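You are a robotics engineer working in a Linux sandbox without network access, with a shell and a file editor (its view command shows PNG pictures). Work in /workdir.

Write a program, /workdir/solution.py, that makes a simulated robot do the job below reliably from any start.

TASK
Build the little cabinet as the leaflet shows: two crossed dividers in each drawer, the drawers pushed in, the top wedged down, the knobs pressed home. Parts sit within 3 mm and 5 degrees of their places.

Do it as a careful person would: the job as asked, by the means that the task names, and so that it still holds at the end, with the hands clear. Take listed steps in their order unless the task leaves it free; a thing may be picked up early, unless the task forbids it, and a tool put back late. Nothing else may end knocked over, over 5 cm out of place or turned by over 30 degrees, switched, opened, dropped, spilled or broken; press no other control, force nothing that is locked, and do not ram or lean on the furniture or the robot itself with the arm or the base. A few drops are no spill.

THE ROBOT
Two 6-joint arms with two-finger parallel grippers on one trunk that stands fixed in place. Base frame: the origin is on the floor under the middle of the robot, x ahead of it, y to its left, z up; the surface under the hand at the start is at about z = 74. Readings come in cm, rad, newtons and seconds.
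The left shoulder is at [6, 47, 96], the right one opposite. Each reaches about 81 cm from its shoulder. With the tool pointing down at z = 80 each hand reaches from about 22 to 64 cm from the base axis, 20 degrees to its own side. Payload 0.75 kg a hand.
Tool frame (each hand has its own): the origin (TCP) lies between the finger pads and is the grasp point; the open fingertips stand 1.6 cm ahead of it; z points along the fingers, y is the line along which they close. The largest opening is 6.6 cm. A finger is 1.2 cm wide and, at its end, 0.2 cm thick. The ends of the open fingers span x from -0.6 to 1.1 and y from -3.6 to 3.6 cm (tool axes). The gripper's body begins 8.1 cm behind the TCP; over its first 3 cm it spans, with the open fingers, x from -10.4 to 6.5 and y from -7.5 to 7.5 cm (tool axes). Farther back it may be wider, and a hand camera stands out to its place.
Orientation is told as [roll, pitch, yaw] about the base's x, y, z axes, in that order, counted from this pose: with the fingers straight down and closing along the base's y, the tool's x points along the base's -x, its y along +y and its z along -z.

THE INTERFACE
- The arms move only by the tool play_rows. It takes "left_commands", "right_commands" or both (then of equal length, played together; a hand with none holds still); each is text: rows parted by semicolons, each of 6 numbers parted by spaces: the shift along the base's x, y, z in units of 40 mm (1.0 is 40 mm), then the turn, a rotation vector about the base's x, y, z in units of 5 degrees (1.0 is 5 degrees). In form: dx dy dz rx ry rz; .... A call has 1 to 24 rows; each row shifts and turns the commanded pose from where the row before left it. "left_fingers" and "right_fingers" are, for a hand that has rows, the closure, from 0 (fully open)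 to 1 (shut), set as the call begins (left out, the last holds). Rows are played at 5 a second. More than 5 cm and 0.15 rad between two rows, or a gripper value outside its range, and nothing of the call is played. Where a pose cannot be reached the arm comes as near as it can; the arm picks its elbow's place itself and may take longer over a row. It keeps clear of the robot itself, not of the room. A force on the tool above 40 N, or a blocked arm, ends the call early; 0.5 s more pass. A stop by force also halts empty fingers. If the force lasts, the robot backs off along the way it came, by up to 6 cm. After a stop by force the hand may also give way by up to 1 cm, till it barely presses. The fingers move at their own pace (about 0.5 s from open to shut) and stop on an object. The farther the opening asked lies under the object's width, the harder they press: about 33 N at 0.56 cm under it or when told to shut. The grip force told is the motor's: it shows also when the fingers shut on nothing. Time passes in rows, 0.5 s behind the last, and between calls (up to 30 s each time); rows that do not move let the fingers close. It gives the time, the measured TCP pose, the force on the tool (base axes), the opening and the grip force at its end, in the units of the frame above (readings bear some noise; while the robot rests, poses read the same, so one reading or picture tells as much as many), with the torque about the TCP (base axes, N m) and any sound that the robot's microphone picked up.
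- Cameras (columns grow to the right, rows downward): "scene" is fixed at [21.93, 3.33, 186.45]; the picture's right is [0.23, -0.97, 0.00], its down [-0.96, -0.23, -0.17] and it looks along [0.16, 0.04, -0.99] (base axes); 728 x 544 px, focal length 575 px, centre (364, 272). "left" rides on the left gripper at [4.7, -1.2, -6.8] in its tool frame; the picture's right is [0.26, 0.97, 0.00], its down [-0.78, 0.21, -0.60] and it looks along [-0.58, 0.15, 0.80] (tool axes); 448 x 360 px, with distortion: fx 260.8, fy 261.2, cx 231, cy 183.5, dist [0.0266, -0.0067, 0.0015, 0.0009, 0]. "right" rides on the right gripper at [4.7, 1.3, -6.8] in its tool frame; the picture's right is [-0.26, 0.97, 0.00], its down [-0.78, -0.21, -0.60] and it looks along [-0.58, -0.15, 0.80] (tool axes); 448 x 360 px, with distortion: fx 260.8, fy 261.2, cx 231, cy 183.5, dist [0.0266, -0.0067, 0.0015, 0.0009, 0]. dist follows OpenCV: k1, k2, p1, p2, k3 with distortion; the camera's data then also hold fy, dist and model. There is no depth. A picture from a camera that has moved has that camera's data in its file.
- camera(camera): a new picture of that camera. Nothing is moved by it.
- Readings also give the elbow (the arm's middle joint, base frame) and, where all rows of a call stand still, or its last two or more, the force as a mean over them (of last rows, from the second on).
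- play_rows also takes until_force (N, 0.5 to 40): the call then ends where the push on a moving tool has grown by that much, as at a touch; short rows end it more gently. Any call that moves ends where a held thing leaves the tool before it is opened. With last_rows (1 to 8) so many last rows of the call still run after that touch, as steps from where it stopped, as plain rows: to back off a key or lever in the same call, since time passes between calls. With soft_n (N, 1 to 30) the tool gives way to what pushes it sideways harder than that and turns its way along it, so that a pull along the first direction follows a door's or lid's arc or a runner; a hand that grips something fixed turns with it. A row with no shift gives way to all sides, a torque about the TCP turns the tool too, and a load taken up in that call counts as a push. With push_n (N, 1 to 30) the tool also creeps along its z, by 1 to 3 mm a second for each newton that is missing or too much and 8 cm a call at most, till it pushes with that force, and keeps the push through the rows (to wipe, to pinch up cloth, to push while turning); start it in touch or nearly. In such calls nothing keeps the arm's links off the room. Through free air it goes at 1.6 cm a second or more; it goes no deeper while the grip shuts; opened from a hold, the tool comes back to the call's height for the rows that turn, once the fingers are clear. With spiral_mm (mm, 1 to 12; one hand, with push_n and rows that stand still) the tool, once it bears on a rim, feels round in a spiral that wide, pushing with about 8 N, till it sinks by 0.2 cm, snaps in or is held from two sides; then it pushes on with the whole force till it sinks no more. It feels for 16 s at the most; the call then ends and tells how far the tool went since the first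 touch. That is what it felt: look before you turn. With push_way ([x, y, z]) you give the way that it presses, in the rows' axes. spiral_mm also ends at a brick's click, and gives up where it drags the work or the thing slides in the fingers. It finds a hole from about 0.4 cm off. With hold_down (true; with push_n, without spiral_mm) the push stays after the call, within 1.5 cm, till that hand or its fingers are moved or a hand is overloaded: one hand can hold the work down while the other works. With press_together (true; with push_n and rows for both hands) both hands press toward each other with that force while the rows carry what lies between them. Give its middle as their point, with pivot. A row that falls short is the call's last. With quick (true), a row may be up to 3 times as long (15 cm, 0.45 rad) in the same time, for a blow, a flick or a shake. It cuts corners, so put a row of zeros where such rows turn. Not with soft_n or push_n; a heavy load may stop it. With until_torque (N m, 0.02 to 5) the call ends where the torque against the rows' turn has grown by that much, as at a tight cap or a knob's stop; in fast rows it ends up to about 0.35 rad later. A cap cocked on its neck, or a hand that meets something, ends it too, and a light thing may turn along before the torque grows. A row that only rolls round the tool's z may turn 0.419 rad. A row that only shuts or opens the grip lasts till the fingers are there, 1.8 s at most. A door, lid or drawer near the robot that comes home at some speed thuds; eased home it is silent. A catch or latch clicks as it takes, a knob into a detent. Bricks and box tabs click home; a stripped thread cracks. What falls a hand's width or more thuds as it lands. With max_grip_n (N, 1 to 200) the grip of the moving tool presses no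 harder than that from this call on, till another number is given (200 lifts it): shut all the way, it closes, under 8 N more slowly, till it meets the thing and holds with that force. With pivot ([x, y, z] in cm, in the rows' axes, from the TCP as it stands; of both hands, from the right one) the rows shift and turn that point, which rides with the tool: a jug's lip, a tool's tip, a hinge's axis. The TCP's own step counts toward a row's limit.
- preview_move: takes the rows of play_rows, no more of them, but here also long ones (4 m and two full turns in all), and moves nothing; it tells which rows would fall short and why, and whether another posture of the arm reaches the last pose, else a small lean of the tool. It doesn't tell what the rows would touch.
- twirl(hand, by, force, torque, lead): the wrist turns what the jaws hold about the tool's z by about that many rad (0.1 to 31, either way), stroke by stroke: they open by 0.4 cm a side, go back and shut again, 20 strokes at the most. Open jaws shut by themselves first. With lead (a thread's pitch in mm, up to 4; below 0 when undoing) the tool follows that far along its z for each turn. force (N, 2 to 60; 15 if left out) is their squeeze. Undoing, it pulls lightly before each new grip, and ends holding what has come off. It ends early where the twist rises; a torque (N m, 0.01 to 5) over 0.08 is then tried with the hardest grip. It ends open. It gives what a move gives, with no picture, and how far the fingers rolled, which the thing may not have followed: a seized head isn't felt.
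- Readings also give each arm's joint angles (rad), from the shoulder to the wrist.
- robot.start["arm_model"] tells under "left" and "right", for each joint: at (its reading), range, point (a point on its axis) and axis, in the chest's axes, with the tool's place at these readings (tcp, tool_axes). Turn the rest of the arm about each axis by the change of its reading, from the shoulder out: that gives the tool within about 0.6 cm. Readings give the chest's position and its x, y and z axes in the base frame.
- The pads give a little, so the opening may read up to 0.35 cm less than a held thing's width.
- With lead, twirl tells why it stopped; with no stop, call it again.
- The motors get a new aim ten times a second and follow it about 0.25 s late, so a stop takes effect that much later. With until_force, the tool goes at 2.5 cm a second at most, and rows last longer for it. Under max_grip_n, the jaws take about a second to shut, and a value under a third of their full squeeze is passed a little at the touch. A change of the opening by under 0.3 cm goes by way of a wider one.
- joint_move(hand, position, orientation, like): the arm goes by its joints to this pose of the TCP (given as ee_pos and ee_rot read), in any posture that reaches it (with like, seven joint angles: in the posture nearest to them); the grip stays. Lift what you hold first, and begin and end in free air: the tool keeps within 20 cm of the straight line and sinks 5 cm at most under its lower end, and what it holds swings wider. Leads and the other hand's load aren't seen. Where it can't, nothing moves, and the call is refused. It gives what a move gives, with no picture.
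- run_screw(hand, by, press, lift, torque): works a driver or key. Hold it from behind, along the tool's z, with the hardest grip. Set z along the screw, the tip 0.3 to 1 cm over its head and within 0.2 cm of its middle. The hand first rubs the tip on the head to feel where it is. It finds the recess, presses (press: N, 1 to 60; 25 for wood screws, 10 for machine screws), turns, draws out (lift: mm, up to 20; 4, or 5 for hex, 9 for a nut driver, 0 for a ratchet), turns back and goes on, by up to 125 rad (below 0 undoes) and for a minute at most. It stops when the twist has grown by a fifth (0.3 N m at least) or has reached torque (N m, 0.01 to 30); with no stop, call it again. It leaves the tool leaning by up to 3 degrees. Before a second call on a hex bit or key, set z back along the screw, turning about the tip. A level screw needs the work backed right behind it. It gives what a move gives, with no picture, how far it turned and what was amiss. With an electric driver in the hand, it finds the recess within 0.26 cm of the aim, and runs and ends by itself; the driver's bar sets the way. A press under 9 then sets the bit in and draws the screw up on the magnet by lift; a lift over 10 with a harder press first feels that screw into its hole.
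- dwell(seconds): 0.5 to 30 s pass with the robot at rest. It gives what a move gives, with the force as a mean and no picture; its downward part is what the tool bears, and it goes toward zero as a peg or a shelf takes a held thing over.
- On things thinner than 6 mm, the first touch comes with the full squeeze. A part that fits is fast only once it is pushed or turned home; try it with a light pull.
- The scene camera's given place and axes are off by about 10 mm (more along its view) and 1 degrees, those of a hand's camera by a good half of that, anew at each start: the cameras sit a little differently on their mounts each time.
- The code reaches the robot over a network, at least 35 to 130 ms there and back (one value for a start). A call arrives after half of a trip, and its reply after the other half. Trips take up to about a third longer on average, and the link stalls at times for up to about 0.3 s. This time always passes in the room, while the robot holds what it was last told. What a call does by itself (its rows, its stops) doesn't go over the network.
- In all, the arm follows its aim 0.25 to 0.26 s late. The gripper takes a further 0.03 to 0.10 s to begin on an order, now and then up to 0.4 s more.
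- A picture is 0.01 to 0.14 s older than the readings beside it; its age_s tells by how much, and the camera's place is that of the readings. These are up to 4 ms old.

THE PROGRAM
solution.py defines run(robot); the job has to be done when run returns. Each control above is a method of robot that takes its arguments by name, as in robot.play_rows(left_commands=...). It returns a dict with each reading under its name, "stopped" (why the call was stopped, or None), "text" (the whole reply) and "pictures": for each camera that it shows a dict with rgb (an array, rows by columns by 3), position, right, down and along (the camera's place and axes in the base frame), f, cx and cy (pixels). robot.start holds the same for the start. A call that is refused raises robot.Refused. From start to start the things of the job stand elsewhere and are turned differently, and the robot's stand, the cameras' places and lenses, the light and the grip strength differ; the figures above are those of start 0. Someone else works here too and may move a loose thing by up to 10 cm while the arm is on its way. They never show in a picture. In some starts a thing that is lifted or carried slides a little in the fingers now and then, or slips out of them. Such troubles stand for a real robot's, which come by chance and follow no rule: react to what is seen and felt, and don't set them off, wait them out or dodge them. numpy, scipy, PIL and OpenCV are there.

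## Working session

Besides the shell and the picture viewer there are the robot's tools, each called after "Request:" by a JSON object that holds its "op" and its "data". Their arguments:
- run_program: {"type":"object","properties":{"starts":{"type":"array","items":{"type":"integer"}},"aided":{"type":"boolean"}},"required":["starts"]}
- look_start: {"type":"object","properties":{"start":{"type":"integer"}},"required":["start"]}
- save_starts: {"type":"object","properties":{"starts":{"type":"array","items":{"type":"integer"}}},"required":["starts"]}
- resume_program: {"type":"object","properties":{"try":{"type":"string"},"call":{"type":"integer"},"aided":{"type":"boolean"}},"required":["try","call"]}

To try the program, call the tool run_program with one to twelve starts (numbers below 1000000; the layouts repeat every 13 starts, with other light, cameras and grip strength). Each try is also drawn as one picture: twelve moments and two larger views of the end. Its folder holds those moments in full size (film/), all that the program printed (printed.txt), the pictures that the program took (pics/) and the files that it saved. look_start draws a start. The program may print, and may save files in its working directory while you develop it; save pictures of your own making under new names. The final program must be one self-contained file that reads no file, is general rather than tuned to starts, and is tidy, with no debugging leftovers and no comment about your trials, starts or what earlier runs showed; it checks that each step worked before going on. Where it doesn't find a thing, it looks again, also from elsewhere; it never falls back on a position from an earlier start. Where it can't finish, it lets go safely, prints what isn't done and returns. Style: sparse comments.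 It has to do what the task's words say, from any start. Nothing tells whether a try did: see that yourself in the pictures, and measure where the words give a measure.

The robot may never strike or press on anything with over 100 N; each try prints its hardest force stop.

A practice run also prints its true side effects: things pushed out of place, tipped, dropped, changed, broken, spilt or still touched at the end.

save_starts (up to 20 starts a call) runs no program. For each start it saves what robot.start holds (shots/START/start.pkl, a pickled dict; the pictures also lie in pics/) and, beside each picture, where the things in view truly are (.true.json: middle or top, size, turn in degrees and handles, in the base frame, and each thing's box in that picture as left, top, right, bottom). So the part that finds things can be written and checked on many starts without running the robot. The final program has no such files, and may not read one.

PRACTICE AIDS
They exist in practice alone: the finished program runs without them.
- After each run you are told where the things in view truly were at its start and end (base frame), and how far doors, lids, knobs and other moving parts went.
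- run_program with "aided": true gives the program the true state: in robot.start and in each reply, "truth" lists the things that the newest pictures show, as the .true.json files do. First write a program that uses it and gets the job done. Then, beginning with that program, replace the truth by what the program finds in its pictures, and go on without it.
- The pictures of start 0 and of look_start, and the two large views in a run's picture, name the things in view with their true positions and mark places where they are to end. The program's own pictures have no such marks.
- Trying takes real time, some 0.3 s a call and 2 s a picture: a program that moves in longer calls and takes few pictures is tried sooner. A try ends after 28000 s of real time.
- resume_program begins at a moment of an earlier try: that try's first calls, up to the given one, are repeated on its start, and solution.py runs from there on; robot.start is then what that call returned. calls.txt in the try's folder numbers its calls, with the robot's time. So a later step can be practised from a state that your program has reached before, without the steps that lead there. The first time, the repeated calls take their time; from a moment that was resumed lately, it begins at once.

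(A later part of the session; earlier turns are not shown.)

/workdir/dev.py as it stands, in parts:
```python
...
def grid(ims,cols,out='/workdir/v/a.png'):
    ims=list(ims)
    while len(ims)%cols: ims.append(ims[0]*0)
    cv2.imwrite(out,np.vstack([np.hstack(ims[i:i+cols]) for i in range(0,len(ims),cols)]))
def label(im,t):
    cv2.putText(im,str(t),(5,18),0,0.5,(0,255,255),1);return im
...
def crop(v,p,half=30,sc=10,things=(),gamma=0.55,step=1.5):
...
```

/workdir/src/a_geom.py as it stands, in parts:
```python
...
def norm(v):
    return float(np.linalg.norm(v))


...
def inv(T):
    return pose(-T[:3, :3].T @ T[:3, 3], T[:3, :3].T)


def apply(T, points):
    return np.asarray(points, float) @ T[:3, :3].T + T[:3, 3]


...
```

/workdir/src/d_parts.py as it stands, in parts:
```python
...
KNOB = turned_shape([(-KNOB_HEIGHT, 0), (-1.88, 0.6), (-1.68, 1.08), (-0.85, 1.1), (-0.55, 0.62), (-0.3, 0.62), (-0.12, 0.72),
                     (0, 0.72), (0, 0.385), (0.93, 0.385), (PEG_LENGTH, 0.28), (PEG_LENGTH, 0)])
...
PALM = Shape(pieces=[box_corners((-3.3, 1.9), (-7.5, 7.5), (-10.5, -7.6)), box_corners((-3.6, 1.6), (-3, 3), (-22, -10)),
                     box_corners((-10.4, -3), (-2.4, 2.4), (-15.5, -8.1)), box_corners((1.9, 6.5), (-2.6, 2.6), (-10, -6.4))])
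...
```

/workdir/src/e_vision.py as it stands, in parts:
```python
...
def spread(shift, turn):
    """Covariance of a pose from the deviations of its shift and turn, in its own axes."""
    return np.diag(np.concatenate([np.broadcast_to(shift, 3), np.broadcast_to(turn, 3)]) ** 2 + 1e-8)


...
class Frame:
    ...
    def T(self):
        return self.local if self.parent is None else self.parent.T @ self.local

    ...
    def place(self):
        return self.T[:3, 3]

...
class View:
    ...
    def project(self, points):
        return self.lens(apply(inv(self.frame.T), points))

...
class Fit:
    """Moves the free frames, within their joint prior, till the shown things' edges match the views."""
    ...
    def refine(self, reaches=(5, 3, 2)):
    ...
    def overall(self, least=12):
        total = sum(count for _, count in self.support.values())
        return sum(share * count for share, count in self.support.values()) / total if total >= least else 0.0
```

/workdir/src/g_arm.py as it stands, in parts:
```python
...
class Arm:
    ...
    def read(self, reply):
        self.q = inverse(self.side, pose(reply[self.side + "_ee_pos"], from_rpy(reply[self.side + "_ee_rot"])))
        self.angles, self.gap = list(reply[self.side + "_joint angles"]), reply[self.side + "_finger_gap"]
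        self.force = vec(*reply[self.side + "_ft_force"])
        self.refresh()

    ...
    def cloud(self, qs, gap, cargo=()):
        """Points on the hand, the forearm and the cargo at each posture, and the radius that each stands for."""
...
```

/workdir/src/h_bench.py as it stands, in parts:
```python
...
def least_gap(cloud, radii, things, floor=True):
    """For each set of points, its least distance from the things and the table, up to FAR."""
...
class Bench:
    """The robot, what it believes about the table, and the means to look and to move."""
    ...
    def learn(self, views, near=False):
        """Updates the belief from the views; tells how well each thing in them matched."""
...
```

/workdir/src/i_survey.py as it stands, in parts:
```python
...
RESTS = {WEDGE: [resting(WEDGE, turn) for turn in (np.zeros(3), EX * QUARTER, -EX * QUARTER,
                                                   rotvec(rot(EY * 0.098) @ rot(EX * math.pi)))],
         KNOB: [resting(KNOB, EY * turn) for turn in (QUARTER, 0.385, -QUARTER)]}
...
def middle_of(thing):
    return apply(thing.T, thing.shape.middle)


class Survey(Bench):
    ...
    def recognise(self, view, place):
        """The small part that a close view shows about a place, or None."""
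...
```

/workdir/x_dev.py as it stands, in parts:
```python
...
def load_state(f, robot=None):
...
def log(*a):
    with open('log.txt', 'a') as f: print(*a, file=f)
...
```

View /workdir/v/b.png

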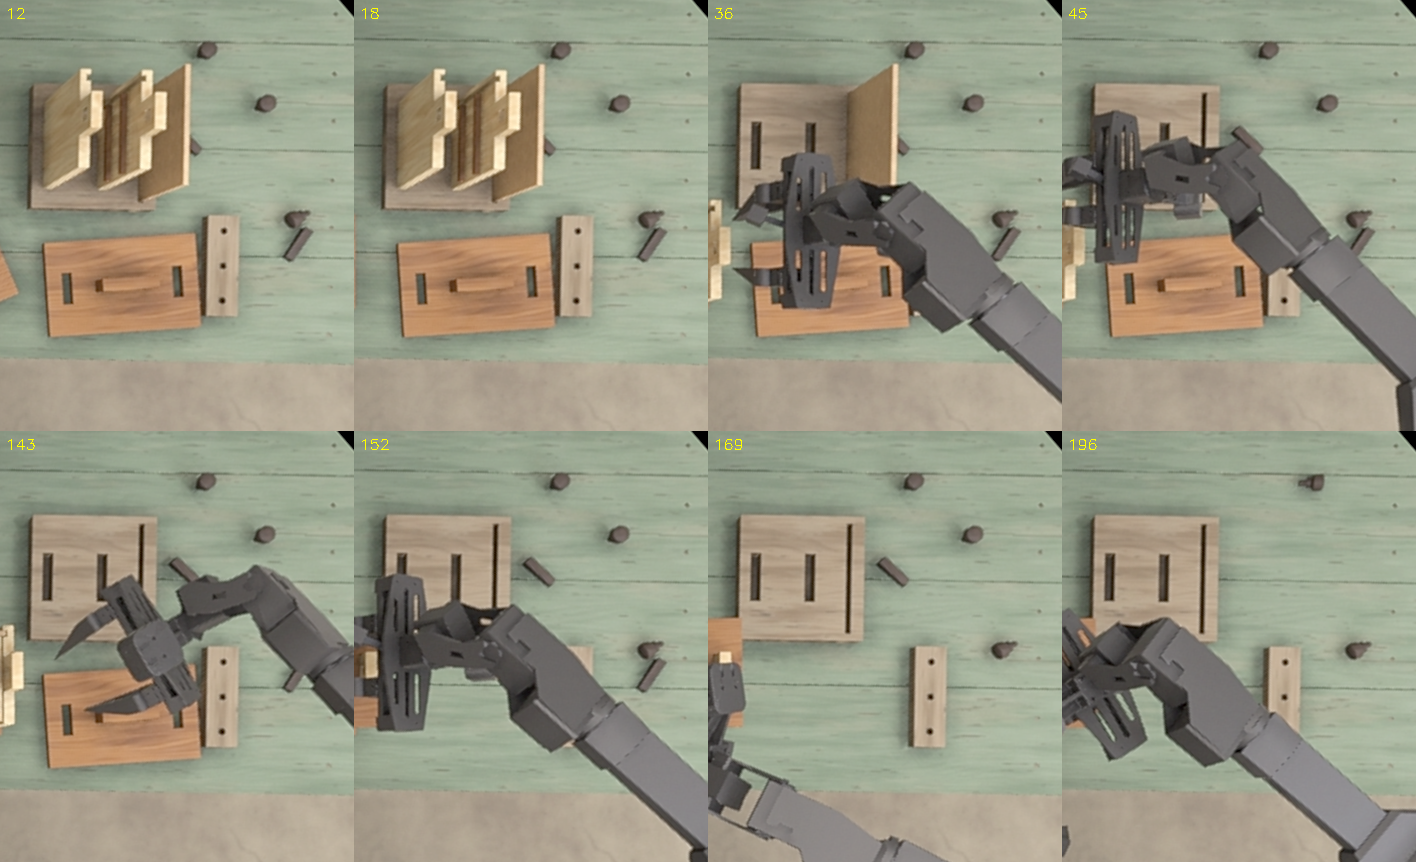

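View /workdir/v/a.png

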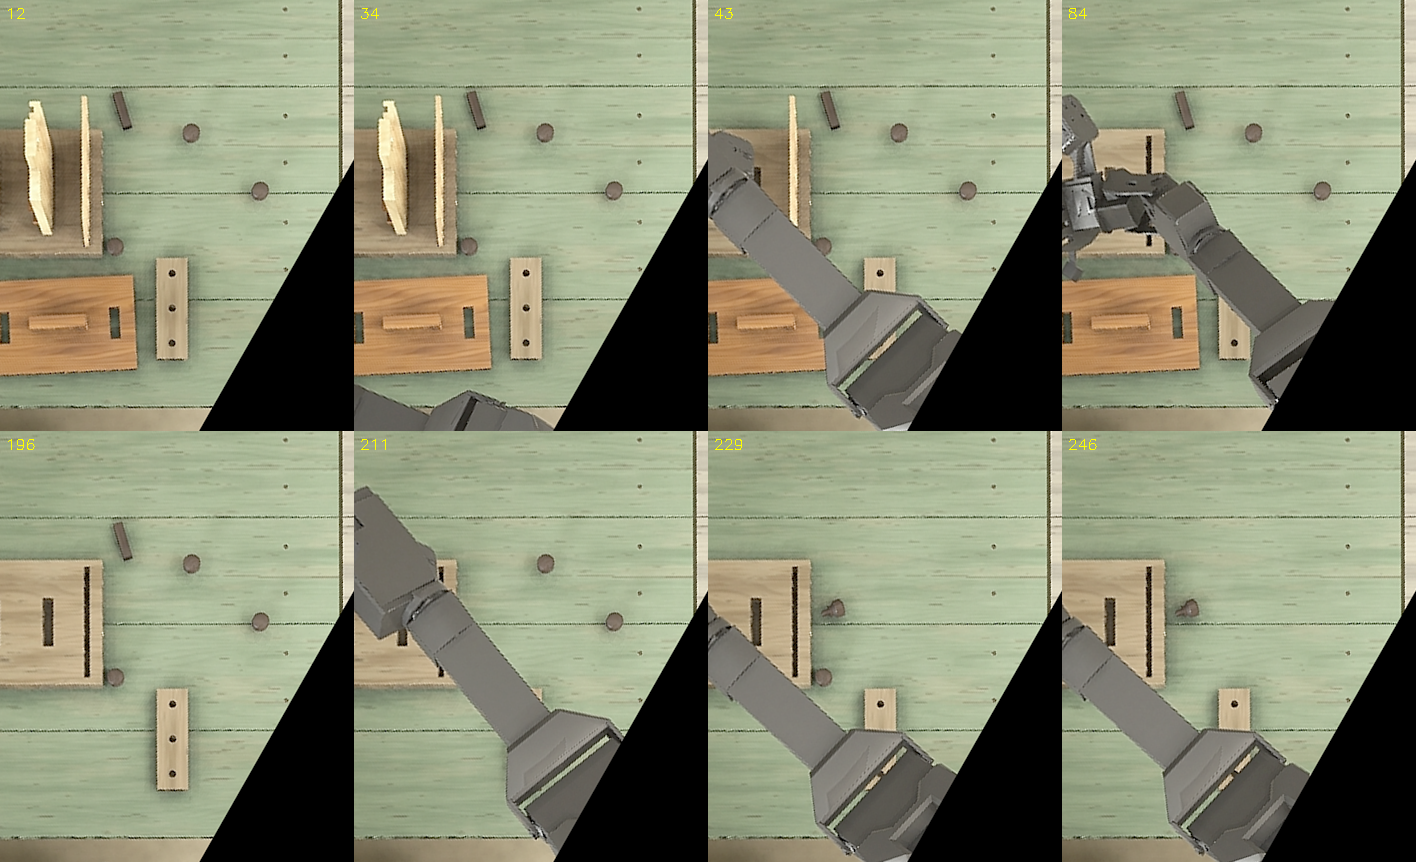

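```bash
cd /workdir; cat src/h_bench.py; ls runs/042_start41 | grep -v -E '^(k|o|cp_)[0-9]'; head -c 600 runs/042_start41/calls.txt; sed -n 690,696p runs/042_start41/calls.txt | cut -c1-300
```

```text
PARKED = {"left": pose((27, 56, 107), TOOL_DOWN), "right": pose((28, -52, 107), TOOL_DOWN)}
FAR = 3.0


class Trouble(Exception):
    """A step did not work; the job looks again and tries anew."""


def least_gap(cloud, radii, things, floor=True):
    """For each set of points, its least distance from the things and the table, up to FAR."""
    gaps = np.minimum((cloud[..., 2] - radii).min(1) - TABLE, FAR) if floor else np.full(len(cloud), FAR)
    low, high = (cloud - radii[:, None]).min(1) - FAR, (cloud + radii[:, None]).max(1) + FAR
    for thing in things:
        T, shape = thing.T, thing.shape
        middle, half = apply(T, shape.middle), np.abs(T[:3, :3]) @ (shape.high - shape.middle)
        sets = np.nonzero(np.all((low < middle + half) & (high > middle - half), 1))[0]
        if len(sets):
            local = apply(inv(T), cloud[sets])
            beyond = np.abs(local - shape.middle) - (shape.high - shape.middle)
            apart = np.maximum(np.maximum(beyond[..., 0], beyond[..., 1]), beyond[..., 2])
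            near = apart - radii < gaps[sets, None]
            if near.any():
                apart[near] = np.maximum(apart[near], shape.distance(local[near]))
            gaps[sets] = np.minimum(gaps[sets], (apart - radii).min(1))
    return gaps


def shortest_path(ends, batches, cost, passable):
    """Nodes that lead from one end to the other, with more batches of them taken as needed; None if none do."""
    nodes, known = list(ends), {}
    for batch in batches:
        nodes += batch
        costs = np.array([[cost(a, b) for b in nodes] for a in nodes])
        for _ in range(100):
            for (i, j), free in known.items():
                if not free:
                    costs[i, j] = costs[j, i] = 0
            before = dijkstra(costs, indices=1, return_predecessors=True)[1]
            if before[0] < 0:
                break
            path = [0]
            while path[-1] != 1:
                path.append(before[path[-1]])
            for i, j in zip(path, path[1:]):
                if (i, j) not in known:
                    known[i, j] = passable(nodes[i], nodes[j])
                if not known[i, j]:
                    break
            else:
                return [nodes[i] for i in path]
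    return None


def rows_between(a, b):
    """About how many rows a straight run of the joints takes."""
    d = b - a
    return max(math.hypot(55 * d[0], 45 * d[1] + 25 * d[2], 22 * d[2], 12 * d[3], 15 * d[4]) / 4.5,
               math.hypot(abs(d[0]) * 0.5 + abs(d[5]) + 0.7 * abs(d[3]), d[1] + d[2] + d[4]) / 0.15)


def eased(count):
    share = np.arange(1, count + 1) / count
    return 0.2 * share + 0.8 * share ** 2 * (3 - 2 * share)


def lying(T, shift, turn, rise=0.0, tilt=0.0):
    """Covariance, in a thing's own axes, of shifts and turns on the table."""
    return spread_about(pose(R=T[:3, :3].T), (shift, shift, rise), (tilt, tilt, turn))


class Bench:
    """The robot, what it believes about the table, and the means to look and to move."""

    def __init__(self, robot):
        self.robot = robot
        self.left, self.right = self.arms = [Arm("left"), Arm("right")]
        self.belief = Belief(self.arms)
        self.things, self.spots, self.fixtures, self.table = [], [], [Frame(np.eye(4), None, STAND)], None
        self.scene_camera = Frame(given_pose(robot.start["pictures"]["scene"]))
        self.rng, self.snaps, self.fast, self.lost = np.random.default_rng(0), 0, set(), {}
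        self.take(robot.start)

    def take(self, reply):
        for arm in self.arms:
            arm.read(reply)
        self.snaps += "snap" in reply["text"]
        return reply

    def other(self, arm):
        return self.right if arm is self.left else self.left

    def add(self, thing, covariance):
        self.things.append(thing)
        self.belief.reset(thing, covariance)

    # Looking

    def view(self, arm=None):
        name = "scene" if arm is None else arm.side
        picture = self.robot.camera(camera=name)["pictures"][name]
        if arm is None:
            return View(picture, self.scene_camera, self.left.body + self.right.body)
        arm.read_picture(picture)
        self.belief.loosen(arm, ARM_DRIFT)
        return View(picture, arm.camera, arm.fingers + self.other(arm).body)

    def fit(self, views, skip=(), near=False):
        """The best match of all things in view, not yet believed."""
        shown = [thing for thing in self.things if not any(thing.rides_on(frame) for frame in skip)]
        counts = sum(np.bincount(Outline(view, shown, self.things, step=8).owner, minlength=len(shown))
                     for view in views)
        shown = [thing for thing, count in zip(shown, counts) if count > 3]
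        free = self.belief.movers([view.frame for view in views] + shown)
        fit = Fit(views, shown, self.things, free, self.belief.prior(free)[1])
        doubt = 0 if near else fit.doubt()
        if not shown:
            return fit
        if doubt > 6:
            return fit.search(6, 8000)
        return fit.search(2, 1500) if doubt > 1.8 else fit.refine((4, 3, 2))

    def learn(self, views, near=False):
        """Updates the belief from the views; tells how well each thing in them matched."""
        for thing in self.things:
            if thing.parent is None:
                self.belief.loosen(thing, lying(thing.T, 0.006, 0.0006))
        fit = self.fit(views, near=near)
        matches = fit.matches()
        poor = [thing for thing, share in matches.items() if share < (0.4 if thing.parent else 0.52)]
        if poor:
            fit.restore()
            fit = self.fit(views, poor, near)
        if fit.overall() > 0.5:
            self.belief.absorb(fit)
            return matches
        fit.restore()
        return dict.fromkeys(matches, 0.0)

    def look(self, *arms):
        self.views = [self.view(arm) for arm in arms]
        return self.learn(self.views)

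    # Keeping clear

    def cargo(self, arm):
        back = inv(arm.tool.T)
        return [(thing.shape, back @ thing.T) for thing in self.things if thing.rides_on(arm.tool)]

    def obstacles(self, skip=()):
        return [thing for thing in self.things + self.spots + self.fixtures
                if not any(thing.rides_on(frame) for frame in skip)]

    def clearance(self, arm, qs, gap=None, cargo=(), skip=(), alone=False):
        """The least distance of the arm from everything else, at each posture."""
        cloud, radii = arm.cloud(qs, arm.gap if gap is None else gap, cargo)
        gaps = least_gap(cloud, radii, self.obstacles([arm.tool, *skip]))
        return gaps if alone else np.minimum(gaps, least_gap(cloud, radii + 1.5, self.other(arm).body, False))

    def route(self, arm, goal, gap, margin=1.8, effort=7):
        """Postures that lead to the goal by straight runs of the joints; None if there is no way."""
        cargo, ends = self.cargo(arm), np.array([arm.q, goal])
        at_ends = np.minimum(self.clearance(arm, ends, gap, cargo) - 0.15, margin / 3)
        if at_ends[1] < -0.4:
            return None
        places = np.array([arm.pose_at(q)[:3, 3] for q in ends])
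        upright = arm.held is not None and arm.held.shape is DRAWER

        def free(qs):
            poses = np.array([arm.pose_at(q) for q in qs])
            away = np.linalg.norm(poses[:, None, :3, 3] - places, axis=2)
            clear = self.clearance(arm, qs, gap, cargo) > np.minimum((at_ends + margin * away / 8).min(1), margin)
            return clear & ((poses @ arm.held.local)[:, 2, 2] > 0.85) if upright else clear

        def passable(a, b):
            qs = np.linspace(a, b, 3 + int(rows_between(a, b) * 2.5))
            return all(free(qs[k::3]).all() for k in (1, 2, 0))

        def kept(qs):
            qs = [q for q in qs if q is not None and np.all(q > JOINT_LOW) and np.all(q < JOINT_HIGH)]
            return list(itertools.compress(qs, free(qs))) if qs else []

        def batches():
            yield []
            poses = [arm.pose_at(q) for q in ends]
            yield kept([arm.solve(moved(T, way)) for T in poses for way in (
                4 * EZ, 10 * EZ, 18 * EZ, vec(-3, 0, 4), vec(-4, 0, 16), -6 * T[:3, 2], -13 * T[:3, 2])]
                + [q - vec(0, lift, 0, 0, -lift * (q[4] < 1.6), 0) for q in ends for lift in (0.15, 0.35)])
            yield kept(arm.trail[-16:])
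            for count in (10, 20, 30, 40):
                mixed = ends[0] + (ends[1] - ends[0]) * self.rng.uniform(size=(2 * count, 6))
                yield kept([arm.solve(moved(T, way)) for T in poses for way in self.rng.normal(5 * EZ, 4, (count // 2, 3))]
                           + list(self.rng.normal(mixed - vec(0, 0.35, 0, 0, 0, 0), vec(0.35, 0.3, 0.3, 0.2, 0.3, 0.2))))
        return shortest_path(ends, itertools.islice(batches(), effort), lambda a, b: rows_between(a, b) + 2, passable)

    # Moving

    def order(self, control, **arguments):
        """Makes a move; after one that fails, the commanded poses are only known to be about where the arms are."""
        try:
            fault = self.take(control(**arguments))["stopped"]
        except self.robot.Refused as refusal:
            fault = str(refusal)
        if fault:
            for arm in self.arms:
                arm.aim, arm.bias, arm.adrift = forward(arm.side, arm.q)[0], np.zeros(6), True
            raise Trouble(f"a move failed: {fault}")

    def place_joints(self, arm, T):
        """Sets the commanded pose anew, wherever it was."""
        self.order(self.robot.joint_move, hand=arm.side, position=T[:3, 3].tolist(), orientation=to_rpy(T[:3, :3]),
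                   like=arm.angles)
        arm.aim, arm.bias, arm.adrift = T, np.zeros(6), False

    def anchor(self):
        """In free air, makes the commanded poses known again."""
        for arm in self.arms:
            if arm.adrift:
                self.place_joints(arm, forward(arm.side, arm.command(arm.q, 0))[0])

    def rows(self, arm, aims):
        rows = []
        for q in aims:
            T = forward(arm.side, q)[0]
            shift, turn = between(arm.aim, T)
            count = 1 + int(max(norm(shift) / 4.9, norm(turn) / 0.148))
            rows += [" ".join(f"{v / count:.6f}" for v in (*(shift / 4), *(turn / DEG / 5)))] * count
            arm.aim = T
        return rows

    def play(self, aims, gap=None):
        """Sends each of the arms through its commanded postures."""
        rows = {arm.side: self.rows(arm, qs) for arm, qs in aims.items()}
        count = max(map(len, rows.values()))
        fingers = {} if gap is None else {side + "_fingers": float(np.clip(1 - gap / OPEN, 0, 1)) for side in rows}
        for first in range(0, count, 24):
            commands = {side + "_commands": ";".join((own + ["0 0 0 0 0 0"] * (count - len(own)))[first:first + 24])
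                        for side, own in rows.items()}
            self.order(self.robot.play_rows, **commands, **fingers)

    def follow(self, arm, qs, gap=None, force=(0, 0, 0)):
        """Runs through the postures, one a row, making up for sag and friction."""
        at, aims = arm.q, []
        for q in qs:
            sense = np.clip((q - at) / 0.002, -1, 1)
            at = np.where(np.abs(sense) == 1, q, at)
            aims.append(arm.command(q, sense, force))
        self.play({arm: aims}, gap)

    def travel(self, arm, goal, gap=None, make_room=True):
        """Goes to a posture by a free way; the other arm makes room if it must."""
        if goal is None:
            raise Trouble(f"the {arm.side} arm cannot reach")
        path = self.route(arm, goal, gap, effort=2)
        if path is None and make_room:
            self.park(self.other(arm))
        path = path or self.route(arm, goal, gap, effort=5) or self.route(arm, goal, gap, 1.0)
        if path is None:
            raise Trouble(f"the {arm.side} arm finds no free way")
        self.run_along(arm, path, gap)

    def run_along(self, arm, path, gap=None):
        arm.trail += path[:-1]
        self.follow(arm, [a + (b - a) * share for a, b in zip(path, path[1:])
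                          for share in eased(2 + int(1.3 * rows_between(a, b)))], gap)

    def park(self, arm):
        """Takes the arm out of the way; tells whether it moved."""
        goal = arm.solve(PARKED[arm.side])
        path = rows_between(arm.q, goal) > 1 and (self.route(arm, goal, None) or self.route(arm, goal, None, 1.0))
        if path:
            self.run_along(arm, path)
        return bool(path)

    def line(self, arm, start, end, step):
        shift, turn = between(start, end)
        count = 1 + int(max(norm(shift), 15 * norm(turn)) / step)
        qs = [arm.joints(blend(start, end, (k + 1) / count)) for k in range(count)]
        if np.any(np.array(qs) < JOINT_LOW - 0.15) or np.any(np.array(qs) > JOINT_HIGH + 0.08):
            raise Trouble(f"the {arm.side} arm cannot reach")
        return qs

    def slide(self, arm, T, step=1.2, gap=None, force=(0, 0, 0)):
        """Moves the tool straight to a pose; the fingers go first."""
        self.follow(arm, [arm.q] * (0 if gap is None else 2) + self.line(arm, arm.tool.T, T, step), gap, force)

    def settle(self, arm, T, tolerance=0.1, point=FINGER_TIP, tries=3):
        """Corrects the tool in free air till a point on it is where it should be."""
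        goal = arm.joints(T)
        for _ in range(tries):
            if norm(apply(T, point) - apply(arm.tool.T, point)) < tolerance:
                break
            moving = np.abs(goal - arm.q) > 0.002
            self.follow(arm, [goal])
            arm.bias += 0.3 * np.clip(goal - arm.q, -0.01, 0.01) * moving

    def rest(self, arm, gap=None, rows=2):
        """Stays where the arm is, without pressing, while the fingers move."""
        self.follow(arm, [arm.q] * rows, gap)
calls.txt
film
film.png
log.txt
pics
printed.txt
solution.py
1 2.2 s joint_move
2 4.2 s joint_move
3 4.3 s camera
4 12.5 s play_rows
5 12.5 s camera
6 16.5 s play_rows
7 16.5 s camera
8 22.4 s play_rows
9 22.4 s camera
10 28.3 s play_rows
11 29.4 s play_rows
12 29.4 s camera
13 35.2 s play_rows
14 37.5 s play_rows
15 37.5 s camera
16 41.6 s play_rows
17 45.9 s play_rows
18 46.0 s camera
19 49.5 s play_rows
20 49.5 s camera
21 55.3 s play_rows
22 55.4 s camera
23 59.1 s play_rows
24 59.2 s camera
25 63.3 s play_rows
26 63.4 s camera
27 68.8 s play_rows
28 71.6 s play_rows
29 71.6 s camera
30 72.3 s camera
31 105.1 s play_rows
32 105.1 s camera
33 113.5 s690 1050.4 s play_rows
691 1050.4 s camera
692 1054.5 s play_rows
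693 1054.6 s camera
694 1061.9 s play_rows
695 1062.0 s camera
696 1063.9 s play_rows
```

```bash
cd /workdir; cat src/g_arm.py; cat > t54.py <<'E'
exec(open('/workdir/dev.py').read())
d=sys.argv[1]
for n in range(int(sys.argv[2]),int(sys.argv[3])):
    m=load_state(f'{d}/k{n:03d}.pkl')
    out=[]
    for t in m.things+m.spots:
        if t.shape is KNOB and t.parent is None:
            g=min(least_gap(*a.cloud([a.q],a.gap),[t],False)[0] for a in m.arms)
            out.append('%s%s %.1f'%('spot' if t in m.spots else 'knob',middle_of(t).round(1),g))
    print(n,m.calls,m.right.tool.place.round(1),m.right.tool.T[:3,2].round(2),m.right.tool.T[:3,0].round(2),out)
E
python t54.py runs/042_start41 211 218; python t54.py runs/042_start33 169 188
```

```text
MOUNTS = {"left": pose((4.75, -1.25, -6.845), rot((-0.5442, -0.4183, 1.2642))),
          "right": pose((4.75, 1.25, -6.845), rot((-0.4491, -0.5826, 1.7588)))}
OPEN = 6.6
FINGER_TIP = vec(0.35, 0, 1.47)
# How far a joint stays off its command: per N m of the arm's weight, per N m of a push, and by its friction (rad).
SAG, GIVE = vec(2.85, 2.85, 2.85, 8.2, 6.7, 12) / 1000, vec(12, 4.5, 5, 24, 12, 40) / 1000
FRICTION, FRICTION_BY_LOAD = vec(5.5, 3.8, 7.2, 2.4, 1.5, 6) / 1000, vec(0, 1.2, 0, 1.9, 1.7, 0) / 1000
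# Doubt about the joints' zeros, the shoulder's pose and the fingers' pose on the wrist.
ARM_DOUBT = np.diag(np.repeat([0.012, 0.04, 0.6, 0.006, 0.2, 0.008], 3) ** 2)
ARM_DRIFT = np.diag(np.repeat([0, 0.0004, 0.01, 0, 0.01, 0.0004], 3) ** 2)
READING_DOUBT = spread(0.02, 0.001)


class Arm:
    """Where an arm truly is, from its readings and the errors found in them so far."""

    def __init__(self, side):
        self.side = side
        self.zero, self.base, self.tip = np.zeros(6), np.eye(4), np.eye(4)
        self.tool = Frame(np.eye(4), None, PALM)
        self.camera = Frame(MOUNTS[side], self.tool)
        self.fingers = [Frame(np.eye(4), self.tool, FINGERS[sign]) for sign in (1, -1)]
        self.limbs = [Frame(np.eye(4), None, LIMB), Frame(np.eye(4), None, LIMB)]
        self.body = [self.tool] + self.fingers + self.limbs
        self.q, self.angles, self.gap, self.force, self.trail = np.zeros(6), None, OPEN, np.zeros(3), []
        self.aim, self.bias, self.adrift = np.eye(4), np.zeros(6), False
        self.held, self.plan, self.load = None, None, 0.0

    def read(self, reply):
        self.q = inverse(self.side, pose(reply[self.side + "_ee_pos"], from_rpy(reply[self.side + "_ee_rot"])))
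        self.angles, self.gap = list(reply[self.side + "_joint angles"]), reply[self.side + "_finger_gap"]
        self.force = vec(*reply[self.side + "_ft_force"])
        self.refresh()

    def read_picture(self, picture):
        self.q = inverse(self.side, given_pose(picture) @ inv(MOUNTS[self.side]))
        self.refresh()

    def refresh(self):
        T, points, axes = forward(self.side, self.q + self.zero)
        self.tool.local = self.base @ T @ self.tip
        for finger, sign in zip(self.fingers, (1, -1)):
            finger.local = pose((0, sign * self.gap / 2, 0))
        for limb, start, end in zip(self.limbs, points[1:3], points[2:4]):
            along = unit(end - start)
            limb.local = self.base @ pose(start, np.column_stack([np.cross(axes[1], along), axes[1], along]))

    def pose_at(self, q):
        return self.base @ forward(self.side, q + self.zero)[0] @ self.tip

    def read_tip(self):
        return apply(forward(self.side, self.q)[0], FINGER_TIP)

    def joints(self, T):
        return inverse(self.side, inv(self.base) @ T @ inv(self.tip)) - self.zero

    def solve(self, T):
        """Joint readings that bring the tool to a pose; None if it is out of reach."""
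        q = self.joints(T)
        return q if np.all(q > JOINT_LOW) and np.all(q < JOINT_HIGH) else None

    def reach(self, *poses):
        """For arrays of poses that follow one another: the runs of joint readings, and the strain of each run."""
        qs = self.joints(np.stack(np.broadcast_arrays(*poses), -3))
        return qs, strain(qs)

    @contextlib.contextmanager
    def imagined(self, q):
        now, self.q = self.q, q
        self.refresh()
        try:
            yield
        finally:
            self.q = now
            self.refresh()

    def sensitivity(self):
        """How the tool's pose, in its own axes, changes with the arm's errors."""
        T = self.tool.local
        by_base = np.eye(6)
        by_base[:3, 3:] = -skew(T[:3, 3] - SHOULDER[self.side])
        moves = np.hstack([jacobian(self.side, self.q + self.zero), by_base])
        return np.hstack([np.kron(np.eye(2), T[:3, :3].T) @ moves, np.eye(6)])

    def nudge(self, change):
        self.zero = self.zero + change[:6]
        self.base = moved(np.eye(4), change[6:9], change[9:12], SHOULDER[self.side]) @ self.base
        self.tip = self.tip @ pose(change[12:15], rot(change[15:]))
        self.refresh()

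    def command(self, q, sense, force=(0, 0, 0)):
        """The aim under which the joints rest at q, each having come in the given sense, and press with a force."""
        T, points, axes = forward(self.side, q)
        torque, push = np.zeros(6), 0.01 * np.cross(axes, apply(T, FINGER_TIP) - points) @ force
        for mass, place, last in ((1.19, points[2], 1), (1.05, apply(T, (-1.2, 0, -10.2)), 5), (self.load, T[:3, 3], 5)):
            arms = place - points
            torque += 0.0981 * mass * (arms[:, 0] * axes[:, 1] - arms[:, 1] * axes[:, 0]) * (np.arange(6) <= last)
        return q + self.bias - SAG * torque + GIVE * push + sense * (FRICTION + FRICTION_BY_LOAD * np.abs(torque))

    def strength(self, q, way):
        """The force along a way beyond which the robot would take the arm for blocked."""
        give = self.command(q, 0, way) - self.command(q, 0)
        return min(0.112 / np.abs(give).max(), 7 / norm(jacobian(self.side, q)[:3] @ give))

    def cloud(self, qs, gap, cargo=()):
        """Points on the hand, the forearm and the cargo at each posture, and the radius that each stands for."""
        fingers = [FINGERS[sign].skin(0.7) + (0, sign * gap / 2, 0) for sign in (1, -1)]
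        groups = fingers + [apply(T, shape.skin(1.2)) for shape, T in cargo] + [PALM.skin(1.8)]
        local = np.concatenate(groups)
        radii = np.concatenate([np.zeros(len(local) - len(groups[-1])), np.full(len(groups[-1]), 0.4), np.full(9, 4.0)])
        cloud = []
        for q in qs:
            T, points, _ = forward(self.side, q + self.zero)
            cloud.append(np.concatenate([apply(self.base @ T @ self.tip, local), np.linspace(points[2], points[3], 9)]))
        return np.array(cloud), radii


class Belief:
    """One Kalman filter over the arms' errors, the scene camera and the poses of the things."""

    def __init__(self, arms):
        self.P, self.slots = np.zeros((0, 0)), {}
        self.owners = {arm.tool: arm for arm in arms}
        for arm in arms:
            self.reset(arm, ARM_DOUBT)

    def reset(self, key, covariance):
        if key not in self.slots:
            self.slots[key] = slice(len(self.P), len(self.P) + len(covariance))
            self.P = np.pad(self.P, (0, len(covariance)))
        s = self.slots[key]
        self.P[s], self.P[:, s] = 0, 0
        self.P[s, s] = covariance

    def loosen(self, key, covariance):
        self.P[self.slots[key], self.slots[key]] += covariance

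    def movers(self, frames):
        """The uncertain frames that these ride on."""
        found = []
        for frame in frames:
            while frame is not None:
                if frame not in found and (frame in self.slots or frame in self.owners):
                    found.append(frame)
                frame = frame.parent
        return found

    def prior(self, frames):
        A, noise = np.zeros((6 * len(frames), len(self.P))), 1e-9 * np.eye(6 * len(frames))
        for k, frame in enumerate(frames):
            rows = slice(6 * k, 6 * k + 6)
            if frame in self.owners:
                A[rows, self.slots[self.owners[frame]]] = self.owners[frame].sensitivity()
                noise[rows, rows] = READING_DOUBT
            else:
                A[rows, self.slots[frame]] = np.eye(6)
        return A, A @ self.P @ A.T + noise

    def absorb(self, fit):
        twist = np.concatenate([Frame(local).twist_to(frame.local) for frame, local in zip(fit.free, fit.origin)])
        fit.restore()
        A, prior = self.prior(fit.free)
        gain = np.linalg.solve(prior, A @ self.P).T
        change = gain @ twist
        self.P -= gain @ (prior - fit.covariance) @ gain.T
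        self.P = (self.P + self.P.T) / 2
        for key, s in self.slots.items():
            key.nudge(change[s])
211 690 [46.2 -4.9 95.6] [-0.    0.46 -0.89] [-0.08  0.88  0.46] ['spot[ 58.8 -32.8  75.5] 3.0', 'spot[ 51.2 -41.8  75.5] 3.0', 'spot[ 44.  -22.8  75.5] 3.0']
212 692 [ 59.7 -29.6  80.1] [-0.  0. -1.] [0. 1. 0.] ['spot[ 58.8 -32.8  75.5] 2.1', 'spot[ 51.2 -41.8  75.5] 3.0', 'spot[ 44.  -22.8  75.5] 3.0']
213 694 [ 53.7 -39.4  80. ] [-0.  0. -1.] [0.5  0.87 0.  ] ['spot[ 51.2 -41.8  75.5] 2.7', 'spot[ 44.  -22.8  75.5] 3.0']
214 694 [ 53.7 -39.4  80. ] [-0.  0. -1.] [0.5  0.87 0.  ] ['knob[ 50.9 -41.6  75.5] 2.6', 'spot[ 51.2 -41.8  75.5] 2.7', 'spot[ 44.  -22.8  75.5] 3.0']
215 696 [ 51.  -45.1  81.1] [-0.    0.58 -0.82] [-0.    0.82  0.58] ['knob[ 50.9 -41.6  75.5] 3.0', 'spot[ 44.  -22.8  75.5] 3.0']
216 700 [ 51.  -42.4  79.5] [ 0.01  0.57 -0.82] [0.   0.82 0.57] ['spot[ 44.  -22.8  75.5] 3.0']
217 705 [34.7  6.3 79.2] [ 0.82  0.06 -0.58] [-0.57 -0.03 -0.82] ['spot[ 44.  -22.8  75.5] 3.0']
169 580 [34.8  7.7 95.6] [ 0.35  0.6  -0.71] [-0.93  0.12 -0.35] ['spot[ 69.5 -34.8  75.5] 3.0', 'spot[ 62.5 -42.5  75.5] 3.0', 'spot[ 47.5 -46.   75.5] 3.0', 'spot[ 57.  -33.2  75.5] 3.0']
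170 582 [ 64.9 -32.3  81. ] [ 0.33  0.18 -0.93] [-0.83  0.52 -0.19] ['spot[ 69.5 -34.8  75.5] 3.0', 'spot[ 62.5 -42.5  75.5] 3.0', 'spot[ 47.5 -46.   75.5] 3.0', 'spot[ 57.  -33.2  75.5] 3.0']
171 584 [ 59.6 -39.   81.3] [-0. -0. -1.] [-0.86  0.51 -0.  ] ['spot[ 62.5 -42.5  75.5] 3.0', 'spot[ 47.5 -46.   75.5] 3.0', 'spot[ 57.  -33.2  75.5] 3.0']
172 584 [ 59.6 -39.   81.3] [-0. -0. -1.] [-0.86  0.51 -0.  ] ['knob[ 62.2 -41.9  75.5] 3.0', 'spot[ 62.5 -42.5  75.5] 3.0', 'spot[ 47.5 -46.   75.5] 3.0', 'spot[ 57.  -33.2  75.5] 3.0']
173 586 [ 44.7 -42.4  81.4] [ 0.  0. -1.] [-0.87  0.5   0.  ] ['knob[ 62.2 -41.9  75.5] 3.0', 'spot[ 47.5 -46.   75.5] 3.0', 'spot[ 57.  -33.2  75.5] 3.0']
174 588 [ 54.  -29.6  81.3] [ 0.   -0.01 -1.  ] [-0.86  0.51 -0.  ] ['knob[ 62.2 -41.8  75.5] 3.0', 'spot[ 57.  -33.2  75.5] 3.0']
175 588 [ 54.  -29.6  81.3] [ 0.   -0.01 -1.  ] [-0.86  0.51 -0.  ] ['knob[ 62.2 -41.8  75.5] 3.0', 'spot[ 57.  -33.2  75.5] 3.0']
176 590 [ 59.  -31.   80.8] [-0. -0. -1.] [-0.65 -0.76  0.  ] ['knob[ 62.2 -41.8  75.5] 3.0']
177 595 [ 59.4 -30.8  78.8] [ 0.01  0.   -1.  ] [-0.64 -0.77 -0.01] ['knob[ 62.3 -41.8  75.5] 3.0']
178 598 [ 42.7 -12.5  92.9] [-0.    0.01 -1.  ] [-0.01  1.    0.01] ['knob[ 62.3 -41.8  75.5] 3.0']
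179 600 [ 42.7 -11.2  93. ] [-0.    0.07 -1.  ] [-0.01  1.    0.07] ['knob[ 62.3 -41.8  75.5] 3.0']
180 604 [ 42.7 -11.2  93. ] [ 0.    0.08 -1.  ] [-0.01  1.    0.08] ['knob[ 62.3 -41.8  75.5] 3.0']
181 608 [42.6 -9.5 92.5] [ 0.    0.07 -1.  ] [-0.01  1.    0.07] ['knob[ 62.2 -41.8  75.5] 3.0']
182 611 [42.6 -8.7 92.4] [ 0.    0.07 -1.  ] [-0.    1.    0.07] ['knob[ 62.3 -41.8  75.5] 3.0']
183 616 [42.5 -7.8 96.4] [-0.01  0.09 -1.  ] [0.   1.   0.09] ['knob[ 62.3 -41.8  75.5] 3.0']
184 617 [42.5 -7.8 96.4] [-0.01  0.09 -1.  ] [0.   1.   0.09] ['knob[ 62.2 -41.8  75.5] 3.0']
185 619 [ 61.3 -45.4  81.2] [ 0.15  0.55 -0.82] [0.21 0.79 0.57] ['knob[ 62.2 -41.8  75.5] 3.0']
186 623 [ 62.2 -42.5  79.7] [ 0.15  0.56 -0.82] [0.21 0.79 0.58] []
187 628 [31.9  1.8 79. ] [ 0.81  0.01 -0.59] [-0.59 -0.01 -0.81] []
```

```bash
cd /workdir; cat > t52.py <<'E'
exec(open('/workdir/dev.py').read())
ims=[]
for a in sys.argv[1:]:
    m=load_state(a); v=m.views[0]
    ks=[t for t in m.things+m.spots if t.shape is KNOB and (t.parent is None or t.parent.shape is PALM)]
    k=min(ks,key=lambda k:norm(v.project(middle_of(k))-v.centre))
    if k in m.things: m.learn(m.views) if 0 else Bench.learn(m,m.views)
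    h=int(2.0*v.focal[0]/norm(middle_of(k)-v.frame.place))+4
    ims+= [cv2.resize(crop(v,middle_of(k),h,8,th),(360,360)) for th in ((),[k])]
    label(ims[-1],a[-22:])
grid(ims,4)
E
python t52.py runs/042_start41/k{212,215,216}.pkl runs/042_start33/k{170,173,186}.pkl
```

```text
(no output)
```

View /workdir/v/a.png

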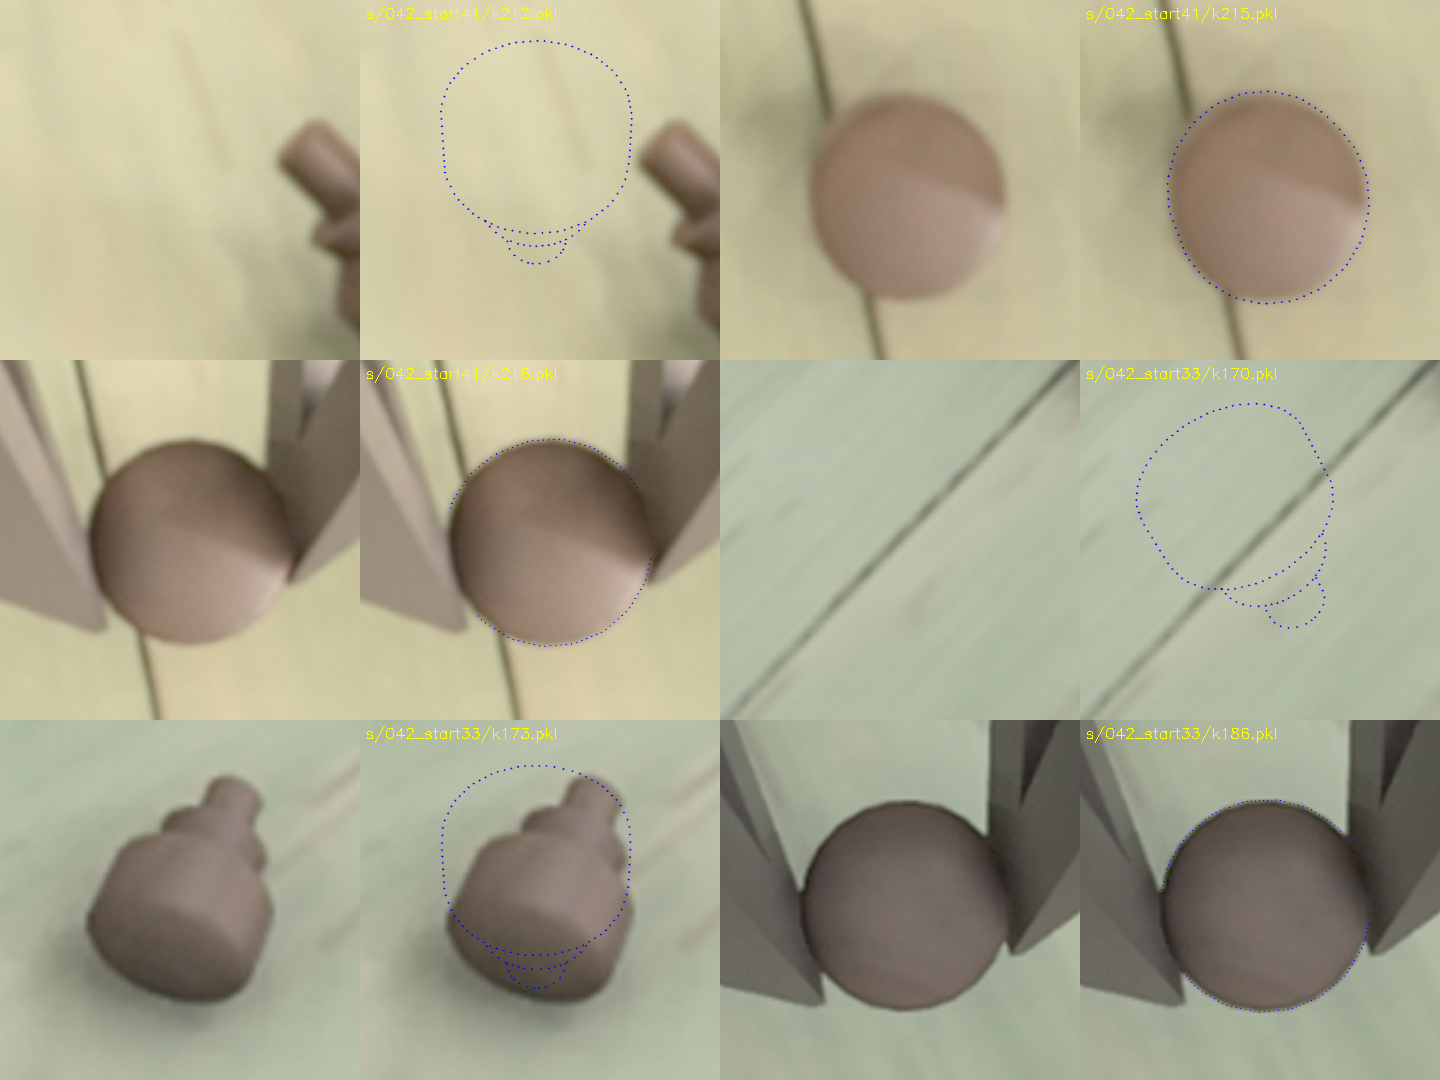

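```bash
cd /workdir; awk '/===== knob2/{p=1} p' runs/042_start41/log.txt | cut -c1-120 | head -40; cat > t55.py <<'E'
exec(open('/workdir/dev.py').read())
# collect hand views in which a spot is looked at closely
out=[]
for d in sorted(glob.glob('runs/04[0-2]_*')):
    L=[l for l in open(d+'/log.txt') if ' look ' in l and ('R ' in l[:24] or 'L ' in l[:24])]
    for l in L:
        n=int(''.join(c for c in l.split('look')[1].split()[0] if c.isdigit()))
        f=f'{d}/k{n:03d}.pkl'
        if not os.path.exists(f) or n<12: continue
        try: m=load_state(f)
        except Exception as e: break
        v=m.views[0]
        for s in m.spots:
            p=apply(inv(v.frame.T),middle_of(s))
            if norm(p[:2])<0.6 and 13<p[2]<32 and not any(t.shape in RESTS and t.parent is None and norm(middle_of(t)-middle_of(s))<3 for t in m.things): out.append((f,s.name,middle_of(s))); print(f,s.name,middle_of(s),p[2].round(1),flush=True)
pickle.dump(out,open('spots.pkl','wb'))
E
time python t55.py | wc -l
```

```text
 1338 c876  ===== knob2
 1338 c877   look 246S 0.1s 
 1358 c882   look 247S 0.1s 
 1363 c884   look 248R 0.0s 
 1375 c887   look 249L 0.0s 
 1375 c887   look 250L 0.0s wedge 0.66(1.5)
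 1386 c890   look 251R 0.0s block 0.00(0.0)
 1389 c892   look 252R 0.1s 
 1406 c894   look 253R 0.1s 
 1418 c898   look 254R 0.1s top 0.29(0.2) wedge 0.21(0.0)
 1422 c900   look 255L 0.1s right_si 0.41(0.2)
 1424 c902   look 256L 0.0s 
 1424 c902  RECOVER False no knob is to be seen [6.6, 6.55]
 1438 c907   look 257S 0.1s 
 1442 c909   look 258R 0.0s 
 1454 c912   look 259L 0.0s 
 1454 c912   look 260L 0.0s 
 1470 c916   look 261S 0.1s 
 1473 c918   look 262R 0.1s wedge 0.42(0.0)
 1476 c920   look 263R 0.1s 
 1483 c923   look 264L 0.3s left_sid 0.49(0.0) wedge 0.32(0.0) wedge 0.45(0.1)
 1486 c925   look 265L 0.0s 
 1489 c927   look 266R 0.1s wedge 0.26(0.0)
 1492 c929   look 267R 0.1s wedge 0.21(0.0)
 1495 c931   look 268L 0.1s right_si 0.41(0.1)
 1498 c933   look 269L 0.0s 
 1498 c933  RECOVER True no knob is to be seen [6.6, 6.55]
 1511 c938   look 270S 0.1s 
 1515 c940   look 271R 0.1s 
 1526 c943   look 272L 0.0s 
 1539 c947   look 273S 0.1s 
 1544 c949   look 274R 0.0s 
 1553 c952   look 275L 0.1s 
 1560 c954   look 276R 0.0s 
 1564 c956   look 277R 0.0s 
 1570 c959   look 278R 0.1s 
 1573 c961   look 279L 0.0s 
 1580 c963   look 280L 0.1s left_sid 0.50(0.1) wedge 0.29(0.1)
 1582 c965   look 281L 0.0s 
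 1585 c967   look 282R 0.1s panel_ra 0.37(0.0)
0Traceback (most recent call last):
  File "/workdir/t55.py", line 5, in <module>
    L=[l for l in open(d+'/log.txt') if ' look ' in l and ('R ' in l[:24] or 'L ' in l[:24])]
                  ~~~~^^^^^^^^^^^^^^
FileNotFoundError: [Errno 2] No such file or directory: 'runs/041_start28/log.txt'

real	0m2.600s
user	0m2.457s
sys	0m0.216s
```

```bash
cd /workdir; sed -i "s#runs/04\[0-2\]_\*#runs/04[02]_*#" t55.py; time python t55.py | wc -l; cat > t56.py <<'E'
exec(open('/workdir/dev.py').read())
S=pickle.load(open('spots.pkl','rb'));ims=[];R=[]
for i,(f,name,p) in enumerate(S):
    m=load_state(f);v=m.views[0];Bench.learn(m,m.views);t=time.time()
    th=m.recognise(v,p)
    h=int(4*v.focal[0]/norm(p-v.frame.place))
    im=cv2.resize(crop(v,p,h,4,[th] if th else []),(200,200))
    ov=Fit([v],[th],m.things+[th],[th],spread(0.001,0.0001),2.5).refine((2,)).overall() if th else 0
    ims.append(label(im,'%d %s %.2f'%(i,th.name[0] if th else '-',ov)))
print(time.time()-t)
for k in range(0,len(ims),48): grid(ims[k:k+48],8,f'/workdir/v/{"abcd"[k//48]}.png')
E
time python t56.py
```

```text
91
1.4417085647583008
real	0m18.750s
user	0m15.681s
sys	0m1.450s

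real	3m4.447s
user	3m8.585s
sys	0m0.980s
```

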